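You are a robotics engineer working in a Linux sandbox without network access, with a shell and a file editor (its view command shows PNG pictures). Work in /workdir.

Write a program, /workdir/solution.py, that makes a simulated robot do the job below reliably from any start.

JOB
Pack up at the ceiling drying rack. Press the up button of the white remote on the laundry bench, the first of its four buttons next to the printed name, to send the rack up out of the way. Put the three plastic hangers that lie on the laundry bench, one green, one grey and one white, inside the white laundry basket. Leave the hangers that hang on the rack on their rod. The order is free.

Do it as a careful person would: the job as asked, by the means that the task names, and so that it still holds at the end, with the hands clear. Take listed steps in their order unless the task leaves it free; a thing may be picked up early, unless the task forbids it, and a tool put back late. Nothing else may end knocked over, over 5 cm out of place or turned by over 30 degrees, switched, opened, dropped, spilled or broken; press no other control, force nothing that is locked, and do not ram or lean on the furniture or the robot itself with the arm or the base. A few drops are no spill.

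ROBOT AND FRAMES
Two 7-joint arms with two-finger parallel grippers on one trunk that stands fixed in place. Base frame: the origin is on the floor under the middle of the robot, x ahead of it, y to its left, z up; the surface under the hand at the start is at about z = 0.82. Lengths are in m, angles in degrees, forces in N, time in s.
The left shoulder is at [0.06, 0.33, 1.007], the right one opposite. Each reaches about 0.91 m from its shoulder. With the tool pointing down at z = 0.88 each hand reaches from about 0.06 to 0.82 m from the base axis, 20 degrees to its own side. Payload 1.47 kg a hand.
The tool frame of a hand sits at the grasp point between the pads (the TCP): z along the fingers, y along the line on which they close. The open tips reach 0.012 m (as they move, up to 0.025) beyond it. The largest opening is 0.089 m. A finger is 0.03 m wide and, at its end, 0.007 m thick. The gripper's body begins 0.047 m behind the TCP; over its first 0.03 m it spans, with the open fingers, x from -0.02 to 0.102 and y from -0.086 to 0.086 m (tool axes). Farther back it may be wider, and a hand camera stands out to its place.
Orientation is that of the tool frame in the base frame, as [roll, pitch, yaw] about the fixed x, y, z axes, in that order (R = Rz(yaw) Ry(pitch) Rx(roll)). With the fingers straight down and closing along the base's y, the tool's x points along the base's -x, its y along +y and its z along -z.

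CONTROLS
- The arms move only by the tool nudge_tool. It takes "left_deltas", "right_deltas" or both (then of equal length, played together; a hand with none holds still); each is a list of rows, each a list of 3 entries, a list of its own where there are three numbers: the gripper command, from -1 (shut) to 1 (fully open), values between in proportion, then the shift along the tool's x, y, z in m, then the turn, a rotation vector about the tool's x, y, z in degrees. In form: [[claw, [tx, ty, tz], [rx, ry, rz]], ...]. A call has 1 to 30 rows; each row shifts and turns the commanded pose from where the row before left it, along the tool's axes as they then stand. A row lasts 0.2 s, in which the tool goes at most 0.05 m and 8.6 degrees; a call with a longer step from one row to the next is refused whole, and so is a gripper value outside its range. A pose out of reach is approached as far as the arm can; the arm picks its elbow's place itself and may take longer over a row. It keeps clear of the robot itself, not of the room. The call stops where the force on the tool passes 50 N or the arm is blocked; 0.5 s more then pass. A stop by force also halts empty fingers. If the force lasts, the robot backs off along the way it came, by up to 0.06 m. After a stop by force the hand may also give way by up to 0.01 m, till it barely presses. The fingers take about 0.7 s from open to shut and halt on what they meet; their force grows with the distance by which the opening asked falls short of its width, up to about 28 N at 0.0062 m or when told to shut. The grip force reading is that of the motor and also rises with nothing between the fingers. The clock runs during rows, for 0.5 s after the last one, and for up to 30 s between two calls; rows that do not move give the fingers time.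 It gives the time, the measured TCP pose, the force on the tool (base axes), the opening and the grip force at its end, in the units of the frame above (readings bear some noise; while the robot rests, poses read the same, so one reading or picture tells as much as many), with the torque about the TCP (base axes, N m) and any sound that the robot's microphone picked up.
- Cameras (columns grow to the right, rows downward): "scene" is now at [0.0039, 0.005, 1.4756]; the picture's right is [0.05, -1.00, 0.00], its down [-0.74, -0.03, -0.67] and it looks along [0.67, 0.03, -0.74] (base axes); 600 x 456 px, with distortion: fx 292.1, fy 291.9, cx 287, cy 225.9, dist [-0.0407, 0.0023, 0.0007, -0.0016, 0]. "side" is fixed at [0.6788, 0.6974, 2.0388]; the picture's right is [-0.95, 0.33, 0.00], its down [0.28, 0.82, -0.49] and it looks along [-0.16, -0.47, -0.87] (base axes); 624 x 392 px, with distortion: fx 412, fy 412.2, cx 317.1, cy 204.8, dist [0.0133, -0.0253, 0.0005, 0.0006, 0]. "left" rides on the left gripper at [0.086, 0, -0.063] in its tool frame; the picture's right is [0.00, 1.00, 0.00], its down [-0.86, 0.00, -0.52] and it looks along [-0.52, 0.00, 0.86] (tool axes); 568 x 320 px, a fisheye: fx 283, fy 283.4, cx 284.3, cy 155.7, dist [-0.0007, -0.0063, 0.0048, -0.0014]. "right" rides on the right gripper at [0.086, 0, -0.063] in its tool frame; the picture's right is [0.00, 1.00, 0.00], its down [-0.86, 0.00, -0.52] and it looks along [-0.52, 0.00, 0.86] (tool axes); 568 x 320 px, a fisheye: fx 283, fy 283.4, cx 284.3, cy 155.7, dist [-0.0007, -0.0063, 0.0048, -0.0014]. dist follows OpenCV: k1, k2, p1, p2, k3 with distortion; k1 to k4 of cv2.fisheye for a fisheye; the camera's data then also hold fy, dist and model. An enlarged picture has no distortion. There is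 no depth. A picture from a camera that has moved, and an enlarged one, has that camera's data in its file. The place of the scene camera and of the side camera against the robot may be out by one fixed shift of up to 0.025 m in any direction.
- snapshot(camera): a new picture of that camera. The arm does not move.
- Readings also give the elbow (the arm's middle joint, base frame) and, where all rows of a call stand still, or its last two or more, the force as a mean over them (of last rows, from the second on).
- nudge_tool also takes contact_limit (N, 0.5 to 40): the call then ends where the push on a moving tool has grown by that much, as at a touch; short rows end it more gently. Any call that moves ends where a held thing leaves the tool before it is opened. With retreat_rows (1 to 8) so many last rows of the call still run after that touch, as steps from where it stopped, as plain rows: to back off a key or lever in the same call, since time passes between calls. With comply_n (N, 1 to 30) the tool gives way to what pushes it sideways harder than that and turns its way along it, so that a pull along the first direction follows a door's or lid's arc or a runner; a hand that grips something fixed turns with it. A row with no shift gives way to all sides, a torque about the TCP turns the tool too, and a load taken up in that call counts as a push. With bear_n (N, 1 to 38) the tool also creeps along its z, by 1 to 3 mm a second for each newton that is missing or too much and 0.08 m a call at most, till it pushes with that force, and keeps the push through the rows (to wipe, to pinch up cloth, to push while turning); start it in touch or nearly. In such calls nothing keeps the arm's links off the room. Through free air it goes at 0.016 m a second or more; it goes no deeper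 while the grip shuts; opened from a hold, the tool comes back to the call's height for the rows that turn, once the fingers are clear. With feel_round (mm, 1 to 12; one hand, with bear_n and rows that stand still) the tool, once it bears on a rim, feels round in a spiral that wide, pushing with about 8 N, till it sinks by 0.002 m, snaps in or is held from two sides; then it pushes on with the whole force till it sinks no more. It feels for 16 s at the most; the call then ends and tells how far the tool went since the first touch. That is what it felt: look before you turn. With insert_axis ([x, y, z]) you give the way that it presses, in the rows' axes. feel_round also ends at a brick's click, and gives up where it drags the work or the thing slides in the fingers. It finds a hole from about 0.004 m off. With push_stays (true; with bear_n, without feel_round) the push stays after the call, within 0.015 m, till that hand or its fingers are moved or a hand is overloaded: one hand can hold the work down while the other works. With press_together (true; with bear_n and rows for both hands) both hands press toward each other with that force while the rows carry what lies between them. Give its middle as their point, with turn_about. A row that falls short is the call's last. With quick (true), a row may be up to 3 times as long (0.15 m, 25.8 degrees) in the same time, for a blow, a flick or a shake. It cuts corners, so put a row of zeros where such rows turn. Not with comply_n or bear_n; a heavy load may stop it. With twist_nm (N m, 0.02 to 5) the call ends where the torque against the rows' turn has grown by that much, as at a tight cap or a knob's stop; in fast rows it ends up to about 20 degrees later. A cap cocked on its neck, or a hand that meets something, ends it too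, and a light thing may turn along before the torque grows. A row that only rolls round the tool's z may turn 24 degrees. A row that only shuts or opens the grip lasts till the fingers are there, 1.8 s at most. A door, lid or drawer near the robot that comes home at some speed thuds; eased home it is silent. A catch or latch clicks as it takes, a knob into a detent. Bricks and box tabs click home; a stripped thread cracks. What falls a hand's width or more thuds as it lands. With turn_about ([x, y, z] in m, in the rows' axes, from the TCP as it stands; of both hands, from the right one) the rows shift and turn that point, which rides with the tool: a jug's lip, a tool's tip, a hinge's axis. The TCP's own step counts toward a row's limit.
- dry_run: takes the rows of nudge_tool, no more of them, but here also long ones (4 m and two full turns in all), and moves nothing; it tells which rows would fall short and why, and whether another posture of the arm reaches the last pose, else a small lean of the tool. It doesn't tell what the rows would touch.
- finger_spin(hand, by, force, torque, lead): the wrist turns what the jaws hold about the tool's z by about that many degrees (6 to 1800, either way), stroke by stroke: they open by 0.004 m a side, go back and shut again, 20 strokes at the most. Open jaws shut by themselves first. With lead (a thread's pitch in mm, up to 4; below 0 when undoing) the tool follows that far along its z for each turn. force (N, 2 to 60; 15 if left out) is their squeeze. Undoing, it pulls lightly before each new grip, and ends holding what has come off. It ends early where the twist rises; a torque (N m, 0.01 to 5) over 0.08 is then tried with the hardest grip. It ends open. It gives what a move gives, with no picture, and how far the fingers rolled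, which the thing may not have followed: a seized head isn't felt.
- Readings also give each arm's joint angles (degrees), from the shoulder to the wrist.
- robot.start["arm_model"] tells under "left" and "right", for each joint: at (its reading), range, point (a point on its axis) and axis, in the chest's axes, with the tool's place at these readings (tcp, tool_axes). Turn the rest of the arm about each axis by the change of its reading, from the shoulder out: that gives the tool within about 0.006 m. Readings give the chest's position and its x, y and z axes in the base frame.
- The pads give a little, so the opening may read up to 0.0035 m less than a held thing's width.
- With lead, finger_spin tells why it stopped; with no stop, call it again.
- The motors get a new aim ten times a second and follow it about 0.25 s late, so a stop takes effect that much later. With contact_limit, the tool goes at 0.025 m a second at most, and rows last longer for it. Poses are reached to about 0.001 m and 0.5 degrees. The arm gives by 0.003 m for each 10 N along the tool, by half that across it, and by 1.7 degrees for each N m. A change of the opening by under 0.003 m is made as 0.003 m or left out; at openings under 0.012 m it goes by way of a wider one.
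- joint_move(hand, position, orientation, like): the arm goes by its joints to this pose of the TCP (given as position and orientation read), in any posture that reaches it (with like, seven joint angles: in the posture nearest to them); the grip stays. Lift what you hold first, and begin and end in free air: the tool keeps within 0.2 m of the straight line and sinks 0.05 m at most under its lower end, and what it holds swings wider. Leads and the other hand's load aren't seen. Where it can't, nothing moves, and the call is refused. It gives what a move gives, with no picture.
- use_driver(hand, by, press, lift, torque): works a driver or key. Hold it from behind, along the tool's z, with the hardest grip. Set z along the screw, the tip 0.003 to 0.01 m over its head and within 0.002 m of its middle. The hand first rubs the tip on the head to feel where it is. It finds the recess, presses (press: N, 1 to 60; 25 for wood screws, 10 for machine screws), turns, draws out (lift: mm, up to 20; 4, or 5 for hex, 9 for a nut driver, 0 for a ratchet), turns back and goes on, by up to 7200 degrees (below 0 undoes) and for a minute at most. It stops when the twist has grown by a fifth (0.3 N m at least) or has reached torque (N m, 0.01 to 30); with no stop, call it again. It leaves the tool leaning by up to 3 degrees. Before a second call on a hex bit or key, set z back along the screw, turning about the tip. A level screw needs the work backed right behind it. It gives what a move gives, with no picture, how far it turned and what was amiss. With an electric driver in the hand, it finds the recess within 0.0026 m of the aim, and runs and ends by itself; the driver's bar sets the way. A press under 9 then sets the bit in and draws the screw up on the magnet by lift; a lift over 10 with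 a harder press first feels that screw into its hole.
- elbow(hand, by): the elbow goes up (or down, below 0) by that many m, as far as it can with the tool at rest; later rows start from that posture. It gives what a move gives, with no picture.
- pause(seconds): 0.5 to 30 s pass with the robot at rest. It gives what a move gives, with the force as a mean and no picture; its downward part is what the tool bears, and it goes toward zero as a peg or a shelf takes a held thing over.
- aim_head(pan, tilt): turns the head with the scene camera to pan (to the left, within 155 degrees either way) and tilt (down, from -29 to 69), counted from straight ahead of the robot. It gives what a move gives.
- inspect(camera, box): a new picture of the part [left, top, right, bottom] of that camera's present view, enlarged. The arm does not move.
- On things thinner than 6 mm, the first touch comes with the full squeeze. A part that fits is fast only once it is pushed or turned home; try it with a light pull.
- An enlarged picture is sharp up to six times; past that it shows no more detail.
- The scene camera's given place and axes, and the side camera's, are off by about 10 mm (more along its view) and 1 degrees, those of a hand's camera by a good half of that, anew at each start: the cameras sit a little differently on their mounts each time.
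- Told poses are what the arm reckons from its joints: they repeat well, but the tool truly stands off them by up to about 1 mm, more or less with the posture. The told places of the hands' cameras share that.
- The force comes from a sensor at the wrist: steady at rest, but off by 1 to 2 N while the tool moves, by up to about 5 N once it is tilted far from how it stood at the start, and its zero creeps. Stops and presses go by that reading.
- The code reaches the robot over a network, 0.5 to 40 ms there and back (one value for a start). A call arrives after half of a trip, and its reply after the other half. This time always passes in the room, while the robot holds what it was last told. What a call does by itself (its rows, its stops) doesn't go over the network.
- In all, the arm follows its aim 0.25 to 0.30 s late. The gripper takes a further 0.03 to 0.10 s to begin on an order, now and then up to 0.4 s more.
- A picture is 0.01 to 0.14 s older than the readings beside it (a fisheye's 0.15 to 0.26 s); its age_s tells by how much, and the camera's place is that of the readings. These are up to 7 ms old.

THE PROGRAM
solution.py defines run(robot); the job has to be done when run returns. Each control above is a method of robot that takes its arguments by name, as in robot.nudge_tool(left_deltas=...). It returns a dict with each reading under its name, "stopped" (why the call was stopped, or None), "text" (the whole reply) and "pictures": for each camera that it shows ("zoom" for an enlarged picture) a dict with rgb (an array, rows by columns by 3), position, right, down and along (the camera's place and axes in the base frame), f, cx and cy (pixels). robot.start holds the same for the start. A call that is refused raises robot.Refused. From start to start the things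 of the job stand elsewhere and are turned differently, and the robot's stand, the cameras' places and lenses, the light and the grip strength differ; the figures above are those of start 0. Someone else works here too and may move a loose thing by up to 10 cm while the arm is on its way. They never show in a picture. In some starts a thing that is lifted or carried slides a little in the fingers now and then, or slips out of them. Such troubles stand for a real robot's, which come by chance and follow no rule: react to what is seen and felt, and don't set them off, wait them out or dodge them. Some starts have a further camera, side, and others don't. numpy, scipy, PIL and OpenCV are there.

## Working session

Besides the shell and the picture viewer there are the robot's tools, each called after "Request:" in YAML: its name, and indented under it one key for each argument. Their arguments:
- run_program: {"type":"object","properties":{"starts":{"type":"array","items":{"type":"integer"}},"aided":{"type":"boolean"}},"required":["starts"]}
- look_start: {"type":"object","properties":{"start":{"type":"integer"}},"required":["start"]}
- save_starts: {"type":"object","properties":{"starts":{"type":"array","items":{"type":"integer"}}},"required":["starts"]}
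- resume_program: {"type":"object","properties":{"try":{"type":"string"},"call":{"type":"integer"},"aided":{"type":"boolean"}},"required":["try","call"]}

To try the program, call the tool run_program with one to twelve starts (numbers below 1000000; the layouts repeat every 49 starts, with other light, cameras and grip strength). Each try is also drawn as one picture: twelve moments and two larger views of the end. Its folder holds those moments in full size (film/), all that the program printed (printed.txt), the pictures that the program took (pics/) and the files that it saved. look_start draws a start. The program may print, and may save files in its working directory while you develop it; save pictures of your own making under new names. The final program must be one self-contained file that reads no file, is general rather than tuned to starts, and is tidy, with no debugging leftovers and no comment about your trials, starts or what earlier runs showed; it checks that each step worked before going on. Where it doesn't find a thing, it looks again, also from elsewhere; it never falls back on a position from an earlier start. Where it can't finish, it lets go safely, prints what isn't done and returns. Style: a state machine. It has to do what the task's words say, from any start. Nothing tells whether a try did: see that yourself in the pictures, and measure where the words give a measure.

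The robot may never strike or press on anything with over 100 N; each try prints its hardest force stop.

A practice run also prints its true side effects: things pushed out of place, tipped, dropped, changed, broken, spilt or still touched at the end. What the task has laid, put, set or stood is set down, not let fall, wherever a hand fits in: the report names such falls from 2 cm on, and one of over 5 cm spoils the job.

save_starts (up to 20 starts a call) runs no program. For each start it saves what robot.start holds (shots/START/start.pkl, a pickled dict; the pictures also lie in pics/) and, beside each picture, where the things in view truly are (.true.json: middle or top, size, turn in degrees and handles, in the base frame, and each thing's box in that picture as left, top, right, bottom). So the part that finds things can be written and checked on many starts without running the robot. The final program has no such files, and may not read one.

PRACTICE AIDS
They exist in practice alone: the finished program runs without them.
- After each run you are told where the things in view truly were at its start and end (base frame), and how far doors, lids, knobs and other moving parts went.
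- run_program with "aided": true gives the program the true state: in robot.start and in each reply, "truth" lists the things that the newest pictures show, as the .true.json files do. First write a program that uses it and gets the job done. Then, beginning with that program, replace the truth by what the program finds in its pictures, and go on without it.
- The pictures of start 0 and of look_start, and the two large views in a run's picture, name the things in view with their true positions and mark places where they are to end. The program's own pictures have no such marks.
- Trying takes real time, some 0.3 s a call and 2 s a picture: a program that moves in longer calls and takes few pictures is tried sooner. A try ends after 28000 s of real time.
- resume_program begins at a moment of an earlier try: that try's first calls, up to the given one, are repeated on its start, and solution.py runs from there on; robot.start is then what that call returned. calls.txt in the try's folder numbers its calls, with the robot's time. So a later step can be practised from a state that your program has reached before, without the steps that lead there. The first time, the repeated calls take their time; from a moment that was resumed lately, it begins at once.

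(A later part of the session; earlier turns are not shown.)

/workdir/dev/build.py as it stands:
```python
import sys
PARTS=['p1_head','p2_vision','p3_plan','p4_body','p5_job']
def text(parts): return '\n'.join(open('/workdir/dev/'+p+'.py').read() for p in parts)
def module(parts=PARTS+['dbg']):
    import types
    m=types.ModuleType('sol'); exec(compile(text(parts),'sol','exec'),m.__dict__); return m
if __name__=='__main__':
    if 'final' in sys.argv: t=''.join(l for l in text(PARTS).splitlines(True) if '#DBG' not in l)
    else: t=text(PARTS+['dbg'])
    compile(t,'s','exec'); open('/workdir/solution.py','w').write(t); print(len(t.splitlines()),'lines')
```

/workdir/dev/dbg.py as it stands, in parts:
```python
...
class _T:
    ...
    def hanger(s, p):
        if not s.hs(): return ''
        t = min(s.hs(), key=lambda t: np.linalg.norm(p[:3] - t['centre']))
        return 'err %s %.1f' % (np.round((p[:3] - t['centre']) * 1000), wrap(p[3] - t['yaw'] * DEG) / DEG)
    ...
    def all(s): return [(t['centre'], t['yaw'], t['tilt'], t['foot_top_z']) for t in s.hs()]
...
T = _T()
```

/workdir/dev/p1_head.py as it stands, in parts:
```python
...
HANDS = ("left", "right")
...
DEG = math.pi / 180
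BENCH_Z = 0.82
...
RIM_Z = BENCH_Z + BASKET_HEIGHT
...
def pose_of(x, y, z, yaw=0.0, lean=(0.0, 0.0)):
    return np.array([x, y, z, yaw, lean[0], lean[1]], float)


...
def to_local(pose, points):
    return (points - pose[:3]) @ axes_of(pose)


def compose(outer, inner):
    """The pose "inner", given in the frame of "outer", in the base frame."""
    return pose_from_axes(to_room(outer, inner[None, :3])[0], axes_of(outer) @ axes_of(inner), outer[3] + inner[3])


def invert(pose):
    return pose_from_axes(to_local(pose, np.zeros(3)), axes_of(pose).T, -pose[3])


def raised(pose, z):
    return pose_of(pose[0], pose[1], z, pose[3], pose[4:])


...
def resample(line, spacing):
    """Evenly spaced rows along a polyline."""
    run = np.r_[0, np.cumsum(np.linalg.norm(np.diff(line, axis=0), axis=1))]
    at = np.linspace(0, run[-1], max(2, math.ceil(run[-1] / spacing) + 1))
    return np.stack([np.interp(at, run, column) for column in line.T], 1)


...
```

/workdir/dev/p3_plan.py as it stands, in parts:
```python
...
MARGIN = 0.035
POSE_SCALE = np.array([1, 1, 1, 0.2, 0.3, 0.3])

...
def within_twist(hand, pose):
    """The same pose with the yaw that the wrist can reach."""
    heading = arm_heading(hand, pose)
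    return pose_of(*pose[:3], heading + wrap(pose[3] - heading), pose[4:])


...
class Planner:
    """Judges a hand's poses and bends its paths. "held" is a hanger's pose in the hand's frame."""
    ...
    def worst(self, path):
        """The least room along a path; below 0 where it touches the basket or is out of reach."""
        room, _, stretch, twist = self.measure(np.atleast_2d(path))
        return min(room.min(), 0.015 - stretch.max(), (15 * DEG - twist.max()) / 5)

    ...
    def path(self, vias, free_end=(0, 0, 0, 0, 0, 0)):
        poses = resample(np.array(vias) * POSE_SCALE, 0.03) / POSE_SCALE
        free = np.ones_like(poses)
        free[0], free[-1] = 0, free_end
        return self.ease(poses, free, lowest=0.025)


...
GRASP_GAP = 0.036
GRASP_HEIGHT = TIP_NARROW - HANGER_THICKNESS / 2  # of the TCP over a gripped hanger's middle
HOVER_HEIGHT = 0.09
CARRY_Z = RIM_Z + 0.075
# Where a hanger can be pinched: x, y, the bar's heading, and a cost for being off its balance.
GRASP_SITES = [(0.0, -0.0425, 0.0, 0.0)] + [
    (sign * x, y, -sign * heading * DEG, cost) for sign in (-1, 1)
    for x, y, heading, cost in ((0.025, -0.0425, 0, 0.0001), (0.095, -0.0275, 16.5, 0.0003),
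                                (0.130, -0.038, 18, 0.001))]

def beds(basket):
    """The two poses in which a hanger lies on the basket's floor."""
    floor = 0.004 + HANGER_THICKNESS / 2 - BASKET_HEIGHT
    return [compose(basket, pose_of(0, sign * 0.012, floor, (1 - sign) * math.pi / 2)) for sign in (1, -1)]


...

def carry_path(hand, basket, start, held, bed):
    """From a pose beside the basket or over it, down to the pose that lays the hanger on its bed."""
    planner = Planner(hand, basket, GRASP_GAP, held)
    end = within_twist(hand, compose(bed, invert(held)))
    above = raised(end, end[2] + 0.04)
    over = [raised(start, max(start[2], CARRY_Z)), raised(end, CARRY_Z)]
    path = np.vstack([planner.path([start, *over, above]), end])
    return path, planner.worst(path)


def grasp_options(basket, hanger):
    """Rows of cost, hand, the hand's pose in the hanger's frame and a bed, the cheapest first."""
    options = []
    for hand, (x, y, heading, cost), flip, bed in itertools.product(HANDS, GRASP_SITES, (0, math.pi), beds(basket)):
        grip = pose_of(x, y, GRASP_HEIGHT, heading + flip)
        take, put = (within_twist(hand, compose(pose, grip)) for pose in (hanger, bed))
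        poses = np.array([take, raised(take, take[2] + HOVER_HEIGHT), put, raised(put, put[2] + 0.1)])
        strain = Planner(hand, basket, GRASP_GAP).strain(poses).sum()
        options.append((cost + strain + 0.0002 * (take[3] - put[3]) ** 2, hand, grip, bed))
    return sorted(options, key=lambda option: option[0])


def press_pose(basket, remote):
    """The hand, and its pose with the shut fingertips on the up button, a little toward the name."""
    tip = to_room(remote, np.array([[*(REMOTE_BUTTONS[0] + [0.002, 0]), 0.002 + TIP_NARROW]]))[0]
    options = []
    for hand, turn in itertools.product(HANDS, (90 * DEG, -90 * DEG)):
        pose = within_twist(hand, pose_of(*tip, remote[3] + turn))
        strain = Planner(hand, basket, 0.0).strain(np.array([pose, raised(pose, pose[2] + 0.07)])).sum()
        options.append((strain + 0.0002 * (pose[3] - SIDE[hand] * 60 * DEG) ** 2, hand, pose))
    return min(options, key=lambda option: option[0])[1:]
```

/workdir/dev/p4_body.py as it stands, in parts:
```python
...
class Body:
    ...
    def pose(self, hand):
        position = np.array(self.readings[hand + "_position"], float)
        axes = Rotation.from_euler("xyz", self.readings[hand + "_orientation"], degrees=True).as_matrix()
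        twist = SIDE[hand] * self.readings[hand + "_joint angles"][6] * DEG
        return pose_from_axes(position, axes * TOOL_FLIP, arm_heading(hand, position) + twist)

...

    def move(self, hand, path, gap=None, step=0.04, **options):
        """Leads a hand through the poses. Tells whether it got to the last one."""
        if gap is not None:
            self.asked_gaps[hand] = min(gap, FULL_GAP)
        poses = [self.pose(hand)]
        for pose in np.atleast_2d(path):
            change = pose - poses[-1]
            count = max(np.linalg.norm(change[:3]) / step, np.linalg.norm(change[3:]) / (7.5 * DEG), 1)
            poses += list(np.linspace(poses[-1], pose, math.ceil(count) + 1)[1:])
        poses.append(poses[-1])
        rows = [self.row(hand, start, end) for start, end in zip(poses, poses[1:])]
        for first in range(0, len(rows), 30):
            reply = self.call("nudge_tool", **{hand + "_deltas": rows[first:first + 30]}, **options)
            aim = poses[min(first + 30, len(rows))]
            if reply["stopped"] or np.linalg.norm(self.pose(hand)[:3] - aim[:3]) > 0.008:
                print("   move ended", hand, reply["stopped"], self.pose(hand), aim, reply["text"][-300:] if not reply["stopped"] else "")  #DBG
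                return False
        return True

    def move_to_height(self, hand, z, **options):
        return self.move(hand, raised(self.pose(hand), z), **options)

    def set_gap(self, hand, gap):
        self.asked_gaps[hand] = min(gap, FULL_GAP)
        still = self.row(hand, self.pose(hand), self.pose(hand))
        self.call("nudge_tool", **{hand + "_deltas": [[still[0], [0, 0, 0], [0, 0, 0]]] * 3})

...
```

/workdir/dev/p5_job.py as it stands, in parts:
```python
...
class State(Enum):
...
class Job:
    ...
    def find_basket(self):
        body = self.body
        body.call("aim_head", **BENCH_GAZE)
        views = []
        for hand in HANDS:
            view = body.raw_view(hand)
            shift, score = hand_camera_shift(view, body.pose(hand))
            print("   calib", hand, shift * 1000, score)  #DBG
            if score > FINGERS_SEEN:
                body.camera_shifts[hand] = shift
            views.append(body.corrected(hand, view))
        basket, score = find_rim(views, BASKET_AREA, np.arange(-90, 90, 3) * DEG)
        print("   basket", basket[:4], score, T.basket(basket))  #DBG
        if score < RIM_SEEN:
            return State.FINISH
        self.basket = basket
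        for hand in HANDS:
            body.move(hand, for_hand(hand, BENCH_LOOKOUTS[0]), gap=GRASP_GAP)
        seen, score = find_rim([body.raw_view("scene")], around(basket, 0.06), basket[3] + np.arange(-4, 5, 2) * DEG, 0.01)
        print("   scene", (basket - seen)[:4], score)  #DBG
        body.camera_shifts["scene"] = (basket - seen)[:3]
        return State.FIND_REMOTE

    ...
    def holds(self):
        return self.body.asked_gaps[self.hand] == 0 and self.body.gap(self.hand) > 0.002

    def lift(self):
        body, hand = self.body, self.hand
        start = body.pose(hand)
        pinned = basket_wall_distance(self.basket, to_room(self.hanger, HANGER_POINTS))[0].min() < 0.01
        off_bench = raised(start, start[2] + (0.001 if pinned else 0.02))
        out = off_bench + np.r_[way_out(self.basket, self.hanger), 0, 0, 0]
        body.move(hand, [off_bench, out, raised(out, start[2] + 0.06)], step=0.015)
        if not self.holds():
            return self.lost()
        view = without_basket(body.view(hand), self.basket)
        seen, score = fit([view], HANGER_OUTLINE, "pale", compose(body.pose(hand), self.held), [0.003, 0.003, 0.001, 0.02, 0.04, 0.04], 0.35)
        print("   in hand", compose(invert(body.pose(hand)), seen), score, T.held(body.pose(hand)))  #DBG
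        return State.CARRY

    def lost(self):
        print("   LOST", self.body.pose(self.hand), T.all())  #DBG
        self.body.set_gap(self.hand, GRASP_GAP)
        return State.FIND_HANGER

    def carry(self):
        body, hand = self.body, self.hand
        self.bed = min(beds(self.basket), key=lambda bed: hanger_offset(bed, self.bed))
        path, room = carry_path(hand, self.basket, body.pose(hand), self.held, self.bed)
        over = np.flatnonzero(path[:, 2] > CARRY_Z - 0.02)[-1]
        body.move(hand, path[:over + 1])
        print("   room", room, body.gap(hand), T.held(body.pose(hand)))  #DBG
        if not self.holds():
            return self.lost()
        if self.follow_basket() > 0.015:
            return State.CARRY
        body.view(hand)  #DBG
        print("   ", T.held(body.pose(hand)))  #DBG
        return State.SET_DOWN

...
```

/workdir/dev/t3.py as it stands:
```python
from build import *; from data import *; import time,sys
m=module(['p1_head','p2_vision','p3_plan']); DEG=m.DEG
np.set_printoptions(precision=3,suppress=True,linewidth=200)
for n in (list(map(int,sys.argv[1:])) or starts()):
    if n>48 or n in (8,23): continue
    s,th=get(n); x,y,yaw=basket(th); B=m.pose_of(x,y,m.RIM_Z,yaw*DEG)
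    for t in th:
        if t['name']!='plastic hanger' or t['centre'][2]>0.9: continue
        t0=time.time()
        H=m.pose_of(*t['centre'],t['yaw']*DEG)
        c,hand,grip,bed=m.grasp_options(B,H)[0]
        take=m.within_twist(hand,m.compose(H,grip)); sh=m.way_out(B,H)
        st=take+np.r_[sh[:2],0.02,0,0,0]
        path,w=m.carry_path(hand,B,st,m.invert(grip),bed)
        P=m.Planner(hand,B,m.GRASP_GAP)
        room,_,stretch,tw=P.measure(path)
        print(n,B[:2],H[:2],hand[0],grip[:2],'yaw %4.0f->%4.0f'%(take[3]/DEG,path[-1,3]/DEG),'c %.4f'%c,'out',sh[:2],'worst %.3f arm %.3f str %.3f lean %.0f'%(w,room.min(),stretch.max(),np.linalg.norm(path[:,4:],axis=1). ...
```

View /workdir/runs/010_start2/film.png

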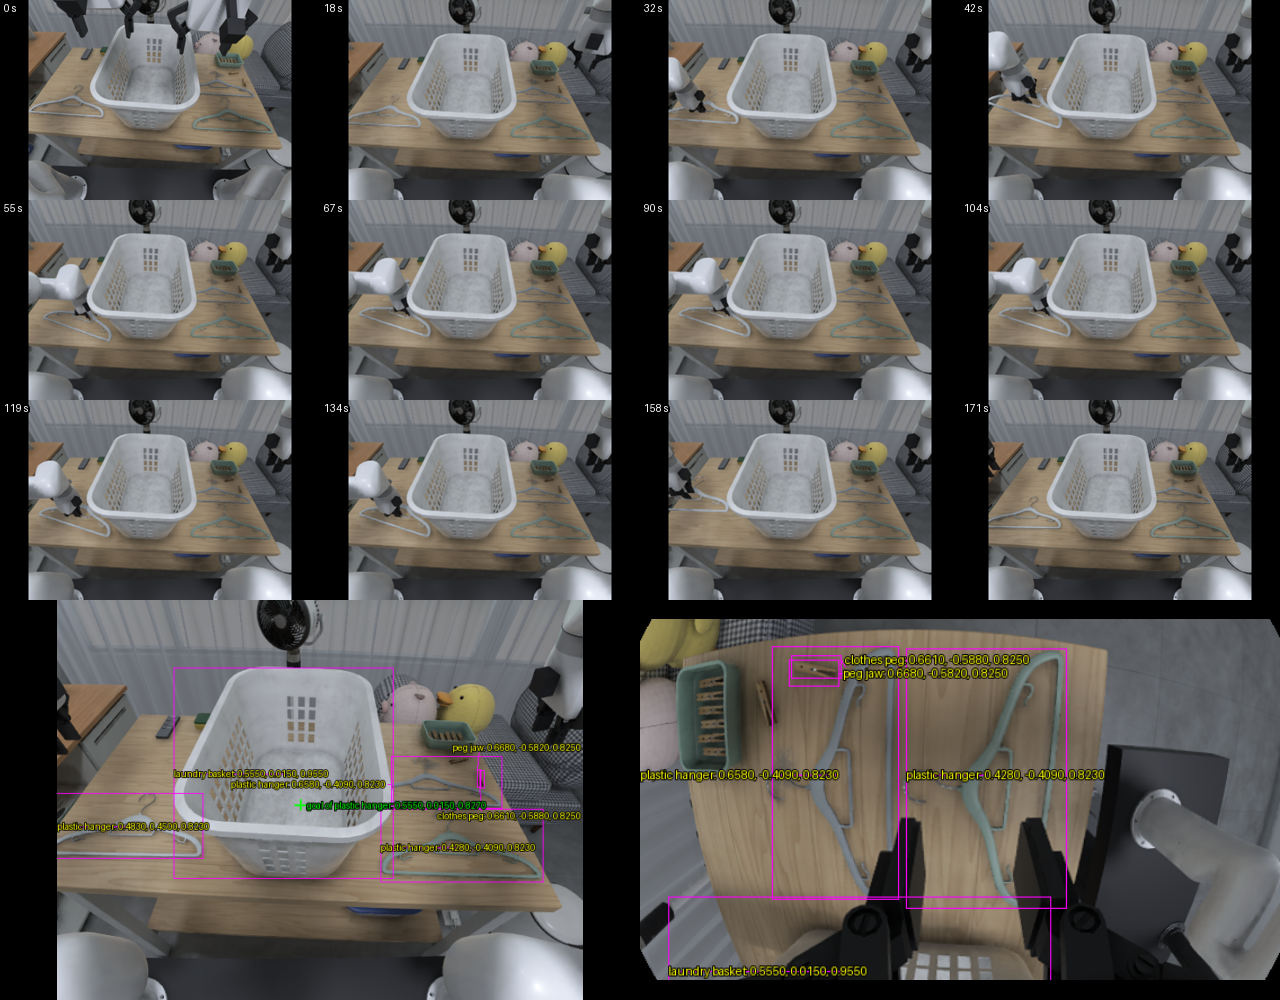

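```bash
cd /workdir/dev; python - <<'EOF'
s=open('p3_plan.py').read()
s=s.replace("POSE_SCALE = np.array([1, 1, 1, 0.2, 0.3, 0.3])","POSE_SCALE = np.array([1, 1, 1, 0.3, 0.3, 0.3])")
s=s.replace("resample(np.array(vias) * POSE_SCALE, 0.03)","resample(np.array(vias) * POSE_SCALE, 0.04)")
old=s[s.index("GRASP_SITES = "):s.index("def beds(")]
s=s.replace(old,'''GRASP_SITES = [(0.0, -0.0425, 0.0, 0.002)] + [
    (sign * x, y, -sign * heading * DEG, cost) for sign in (-1, 1)
    for x, y, heading, cost in ((0.083, -0.024, 17, 0.0), (0.105, -0.0305, 16.5, 0.0003), (0.130, -0.038, 18, 0.001))]


''')
old=s[s.index("def carry_path("):s.index("def press_pose(")]
s=s.replace(old,'''def carry_path(hand, basket, start, held, bed):
    """From a pose beside the basket or over it, down to the pose that lays the hanger on its bed."""
    planner = Planner(hand, basket, GRASP_GAP, held)
    end = within_twist(hand, compose(bed, invert(held)))
    top, over = raised(start, max(start[2], CARRY_Z)), raised(end, CARRY_Z)
    turned = np.r_[0.6 * top[:3] + 0.4 * over[:3], over[3:]]
    path = np.vstack([planner.path([start, top, turned, over, raised(end, end[2] + 0.04)]), end])
    return path, planner.worst(path)


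def grasp_options(basket, hanger):
    """Rows of cost, hand, the hand's pose in the hanger's frame and a bed, the cheapest first."""
    options = []
    for hand, (x, y, heading, cost), flip, bed in itertools.product(HANDS, GRASP_SITES, (0, math.pi), beds(basket)):
        grip = pose_of(x, y, GRASP_HEIGHT, heading + flip)
        take, put = (within_twist(hand, compose(pose, grip)) for pose in (hanger, bed))
        poses = np.array([take, raised(take, take[2] + HOVER_HEIGHT), put, raised(put, put[2] + 0.1)])
        strain = Planner(hand, basket, GRASP_GAP).strain(poses).sum()
        hook_first = to_local(bed, hanger[:3])[1] < 0
        options.append((cost + strain + 0.0002 * (take[3] - put[3]) ** 2 + 0.0004 * hook_first, hand, grip, bed))
    return sorted(options, key=lambda option: option[0])


''').replace("CARRY_Z = RIM_Z + 0.075","CARRY_Z = RIM_Z + 0.09")
open('p3_plan.py','w').write(s)
s=open('p4_body.py').read()
s=s.replace("step=0.04,","step=0.049,").replace("(7.5 * DEG)","(8.4 * DEG)")
s=s.replace('''print("   move ended", hand, reply["stopped"], self.pose(hand), aim,''','''"as was asked" in str(reply["stopped"]) or print("   move ended", hand, str(reply["stopped"])[:62], self.pose(hand), aim,''')
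open('p4_body.py','w').write(s)
s=open('p5_job.py').read()
s=s.replace('''        self.body.set_gap(self.hand, GRASP_GAP)
        return State.FIND_HANGER
''','''        body = self.body
        body.move_to_height(self.hand, max(body.pose(self.hand)[2], BENCH_Z + 0.1))
        print("   REST", T.all())  #DBG
        return State.FIND_HANGER
''')
s=s.replace('''        if not self.holds():
            self.lost()
        body.set_gap''','''        if not self.holds():
            return self.lost()
        body.set_gap''')
s=s.replace("over = np.flatnonzero(path[:, 2] > CARRY_Z - 0.02)[-1]","over = np.flatnonzero(path[:, 2] > CARRY_Z - 0.035)[-1]")
open('p5_job.py','w').write(s)
EOF
python t3.py > /tmp/o.txt; awk '{for(i=1;i<=NF;i++) if($i=="worst" && $(i+1)<0.012) print}' /tmp/o.txt; head -9 /tmp/o.txt; python build.py
```

```text
22 [ 0.741 -0.074] [0.564 0.363] l [ 0.105 -0.03 ] yaw   70-> -19 c 0.0069 out [0. 0.] worst -0.003 arm -0.003 str 0.001 lean 12 35 0.4s
0 [0.56  0.016] [ 0.492 -0.424] r [ 0.083 -0.024] yaw   77-> -11 c 0.0005 out [-0.005 -0.009] worst 0.018 arm 0.034 str -0.007 lean 0 38 0.4s
0 [0.56  0.016] [ 0.721 -0.398] r [ 0.083 -0.024] yaw   77-> -11 c 0.0005 out [-0.003 -0.009] worst 0.014 arm 0.034 str 0.001 lean 7 39 0.4s
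0 [0.56  0.016] [0.461 0.436] l [-0.083 -0.024] yaw  -69->  23 c 0.0005 out [0. 0.] worst 0.018 arm 0.042 str -0.015 lean 0 39 0.4s
1 [0.619 0.029] [ 0.503 -0.397] r [ 0.083 -0.024] yaw   71-> -18 c 0.0005 out [-0.008 -0.006] worst 0.014 arm 0.032 str 0.001 lean 3 38 0.5s
1 [0.619 0.029] [ 0.733 -0.393] r [ 0.083 -0.024] yaw   71-> -18 c 0.0005 out [-0.01  -0.017] worst 0.014 arm 0.032 str 0.001 lean 7 39 0.5s
1 [0.619 0.029] [0.557 0.462] l [-0.083 -0.024] yaw  -75->  16 c 0.0005 out [0. 0.] worst 0.015 arm 0.031 str 0.000 lean 1 39 0.5s
2 [0.555 0.015] [ 0.428 -0.409] r [ 0.083 -0.024] yaw   70-> -21 c 0.0005 out [0. 0.] worst 0.018 arm 0.041 str -0.006 lean 0 39 0.3s
2 [0.555 0.015] [ 0.658 -0.409] r [ 0.083 -0.024] yaw   70-> -21 c 0.0005 out [-0.01  -0.017] worst 0.015 arm 0.041 str 0.000 lean 3 39 0.3s
2 [0.555 0.015] [0.497 0.449] l [-0.083 -0.024] yaw  -76->  13 c 0.0005 out [0.008 0.006] worst 0.018 arm 0.036 str -0.022 lean 0 38 0.3s
1010 lines
```

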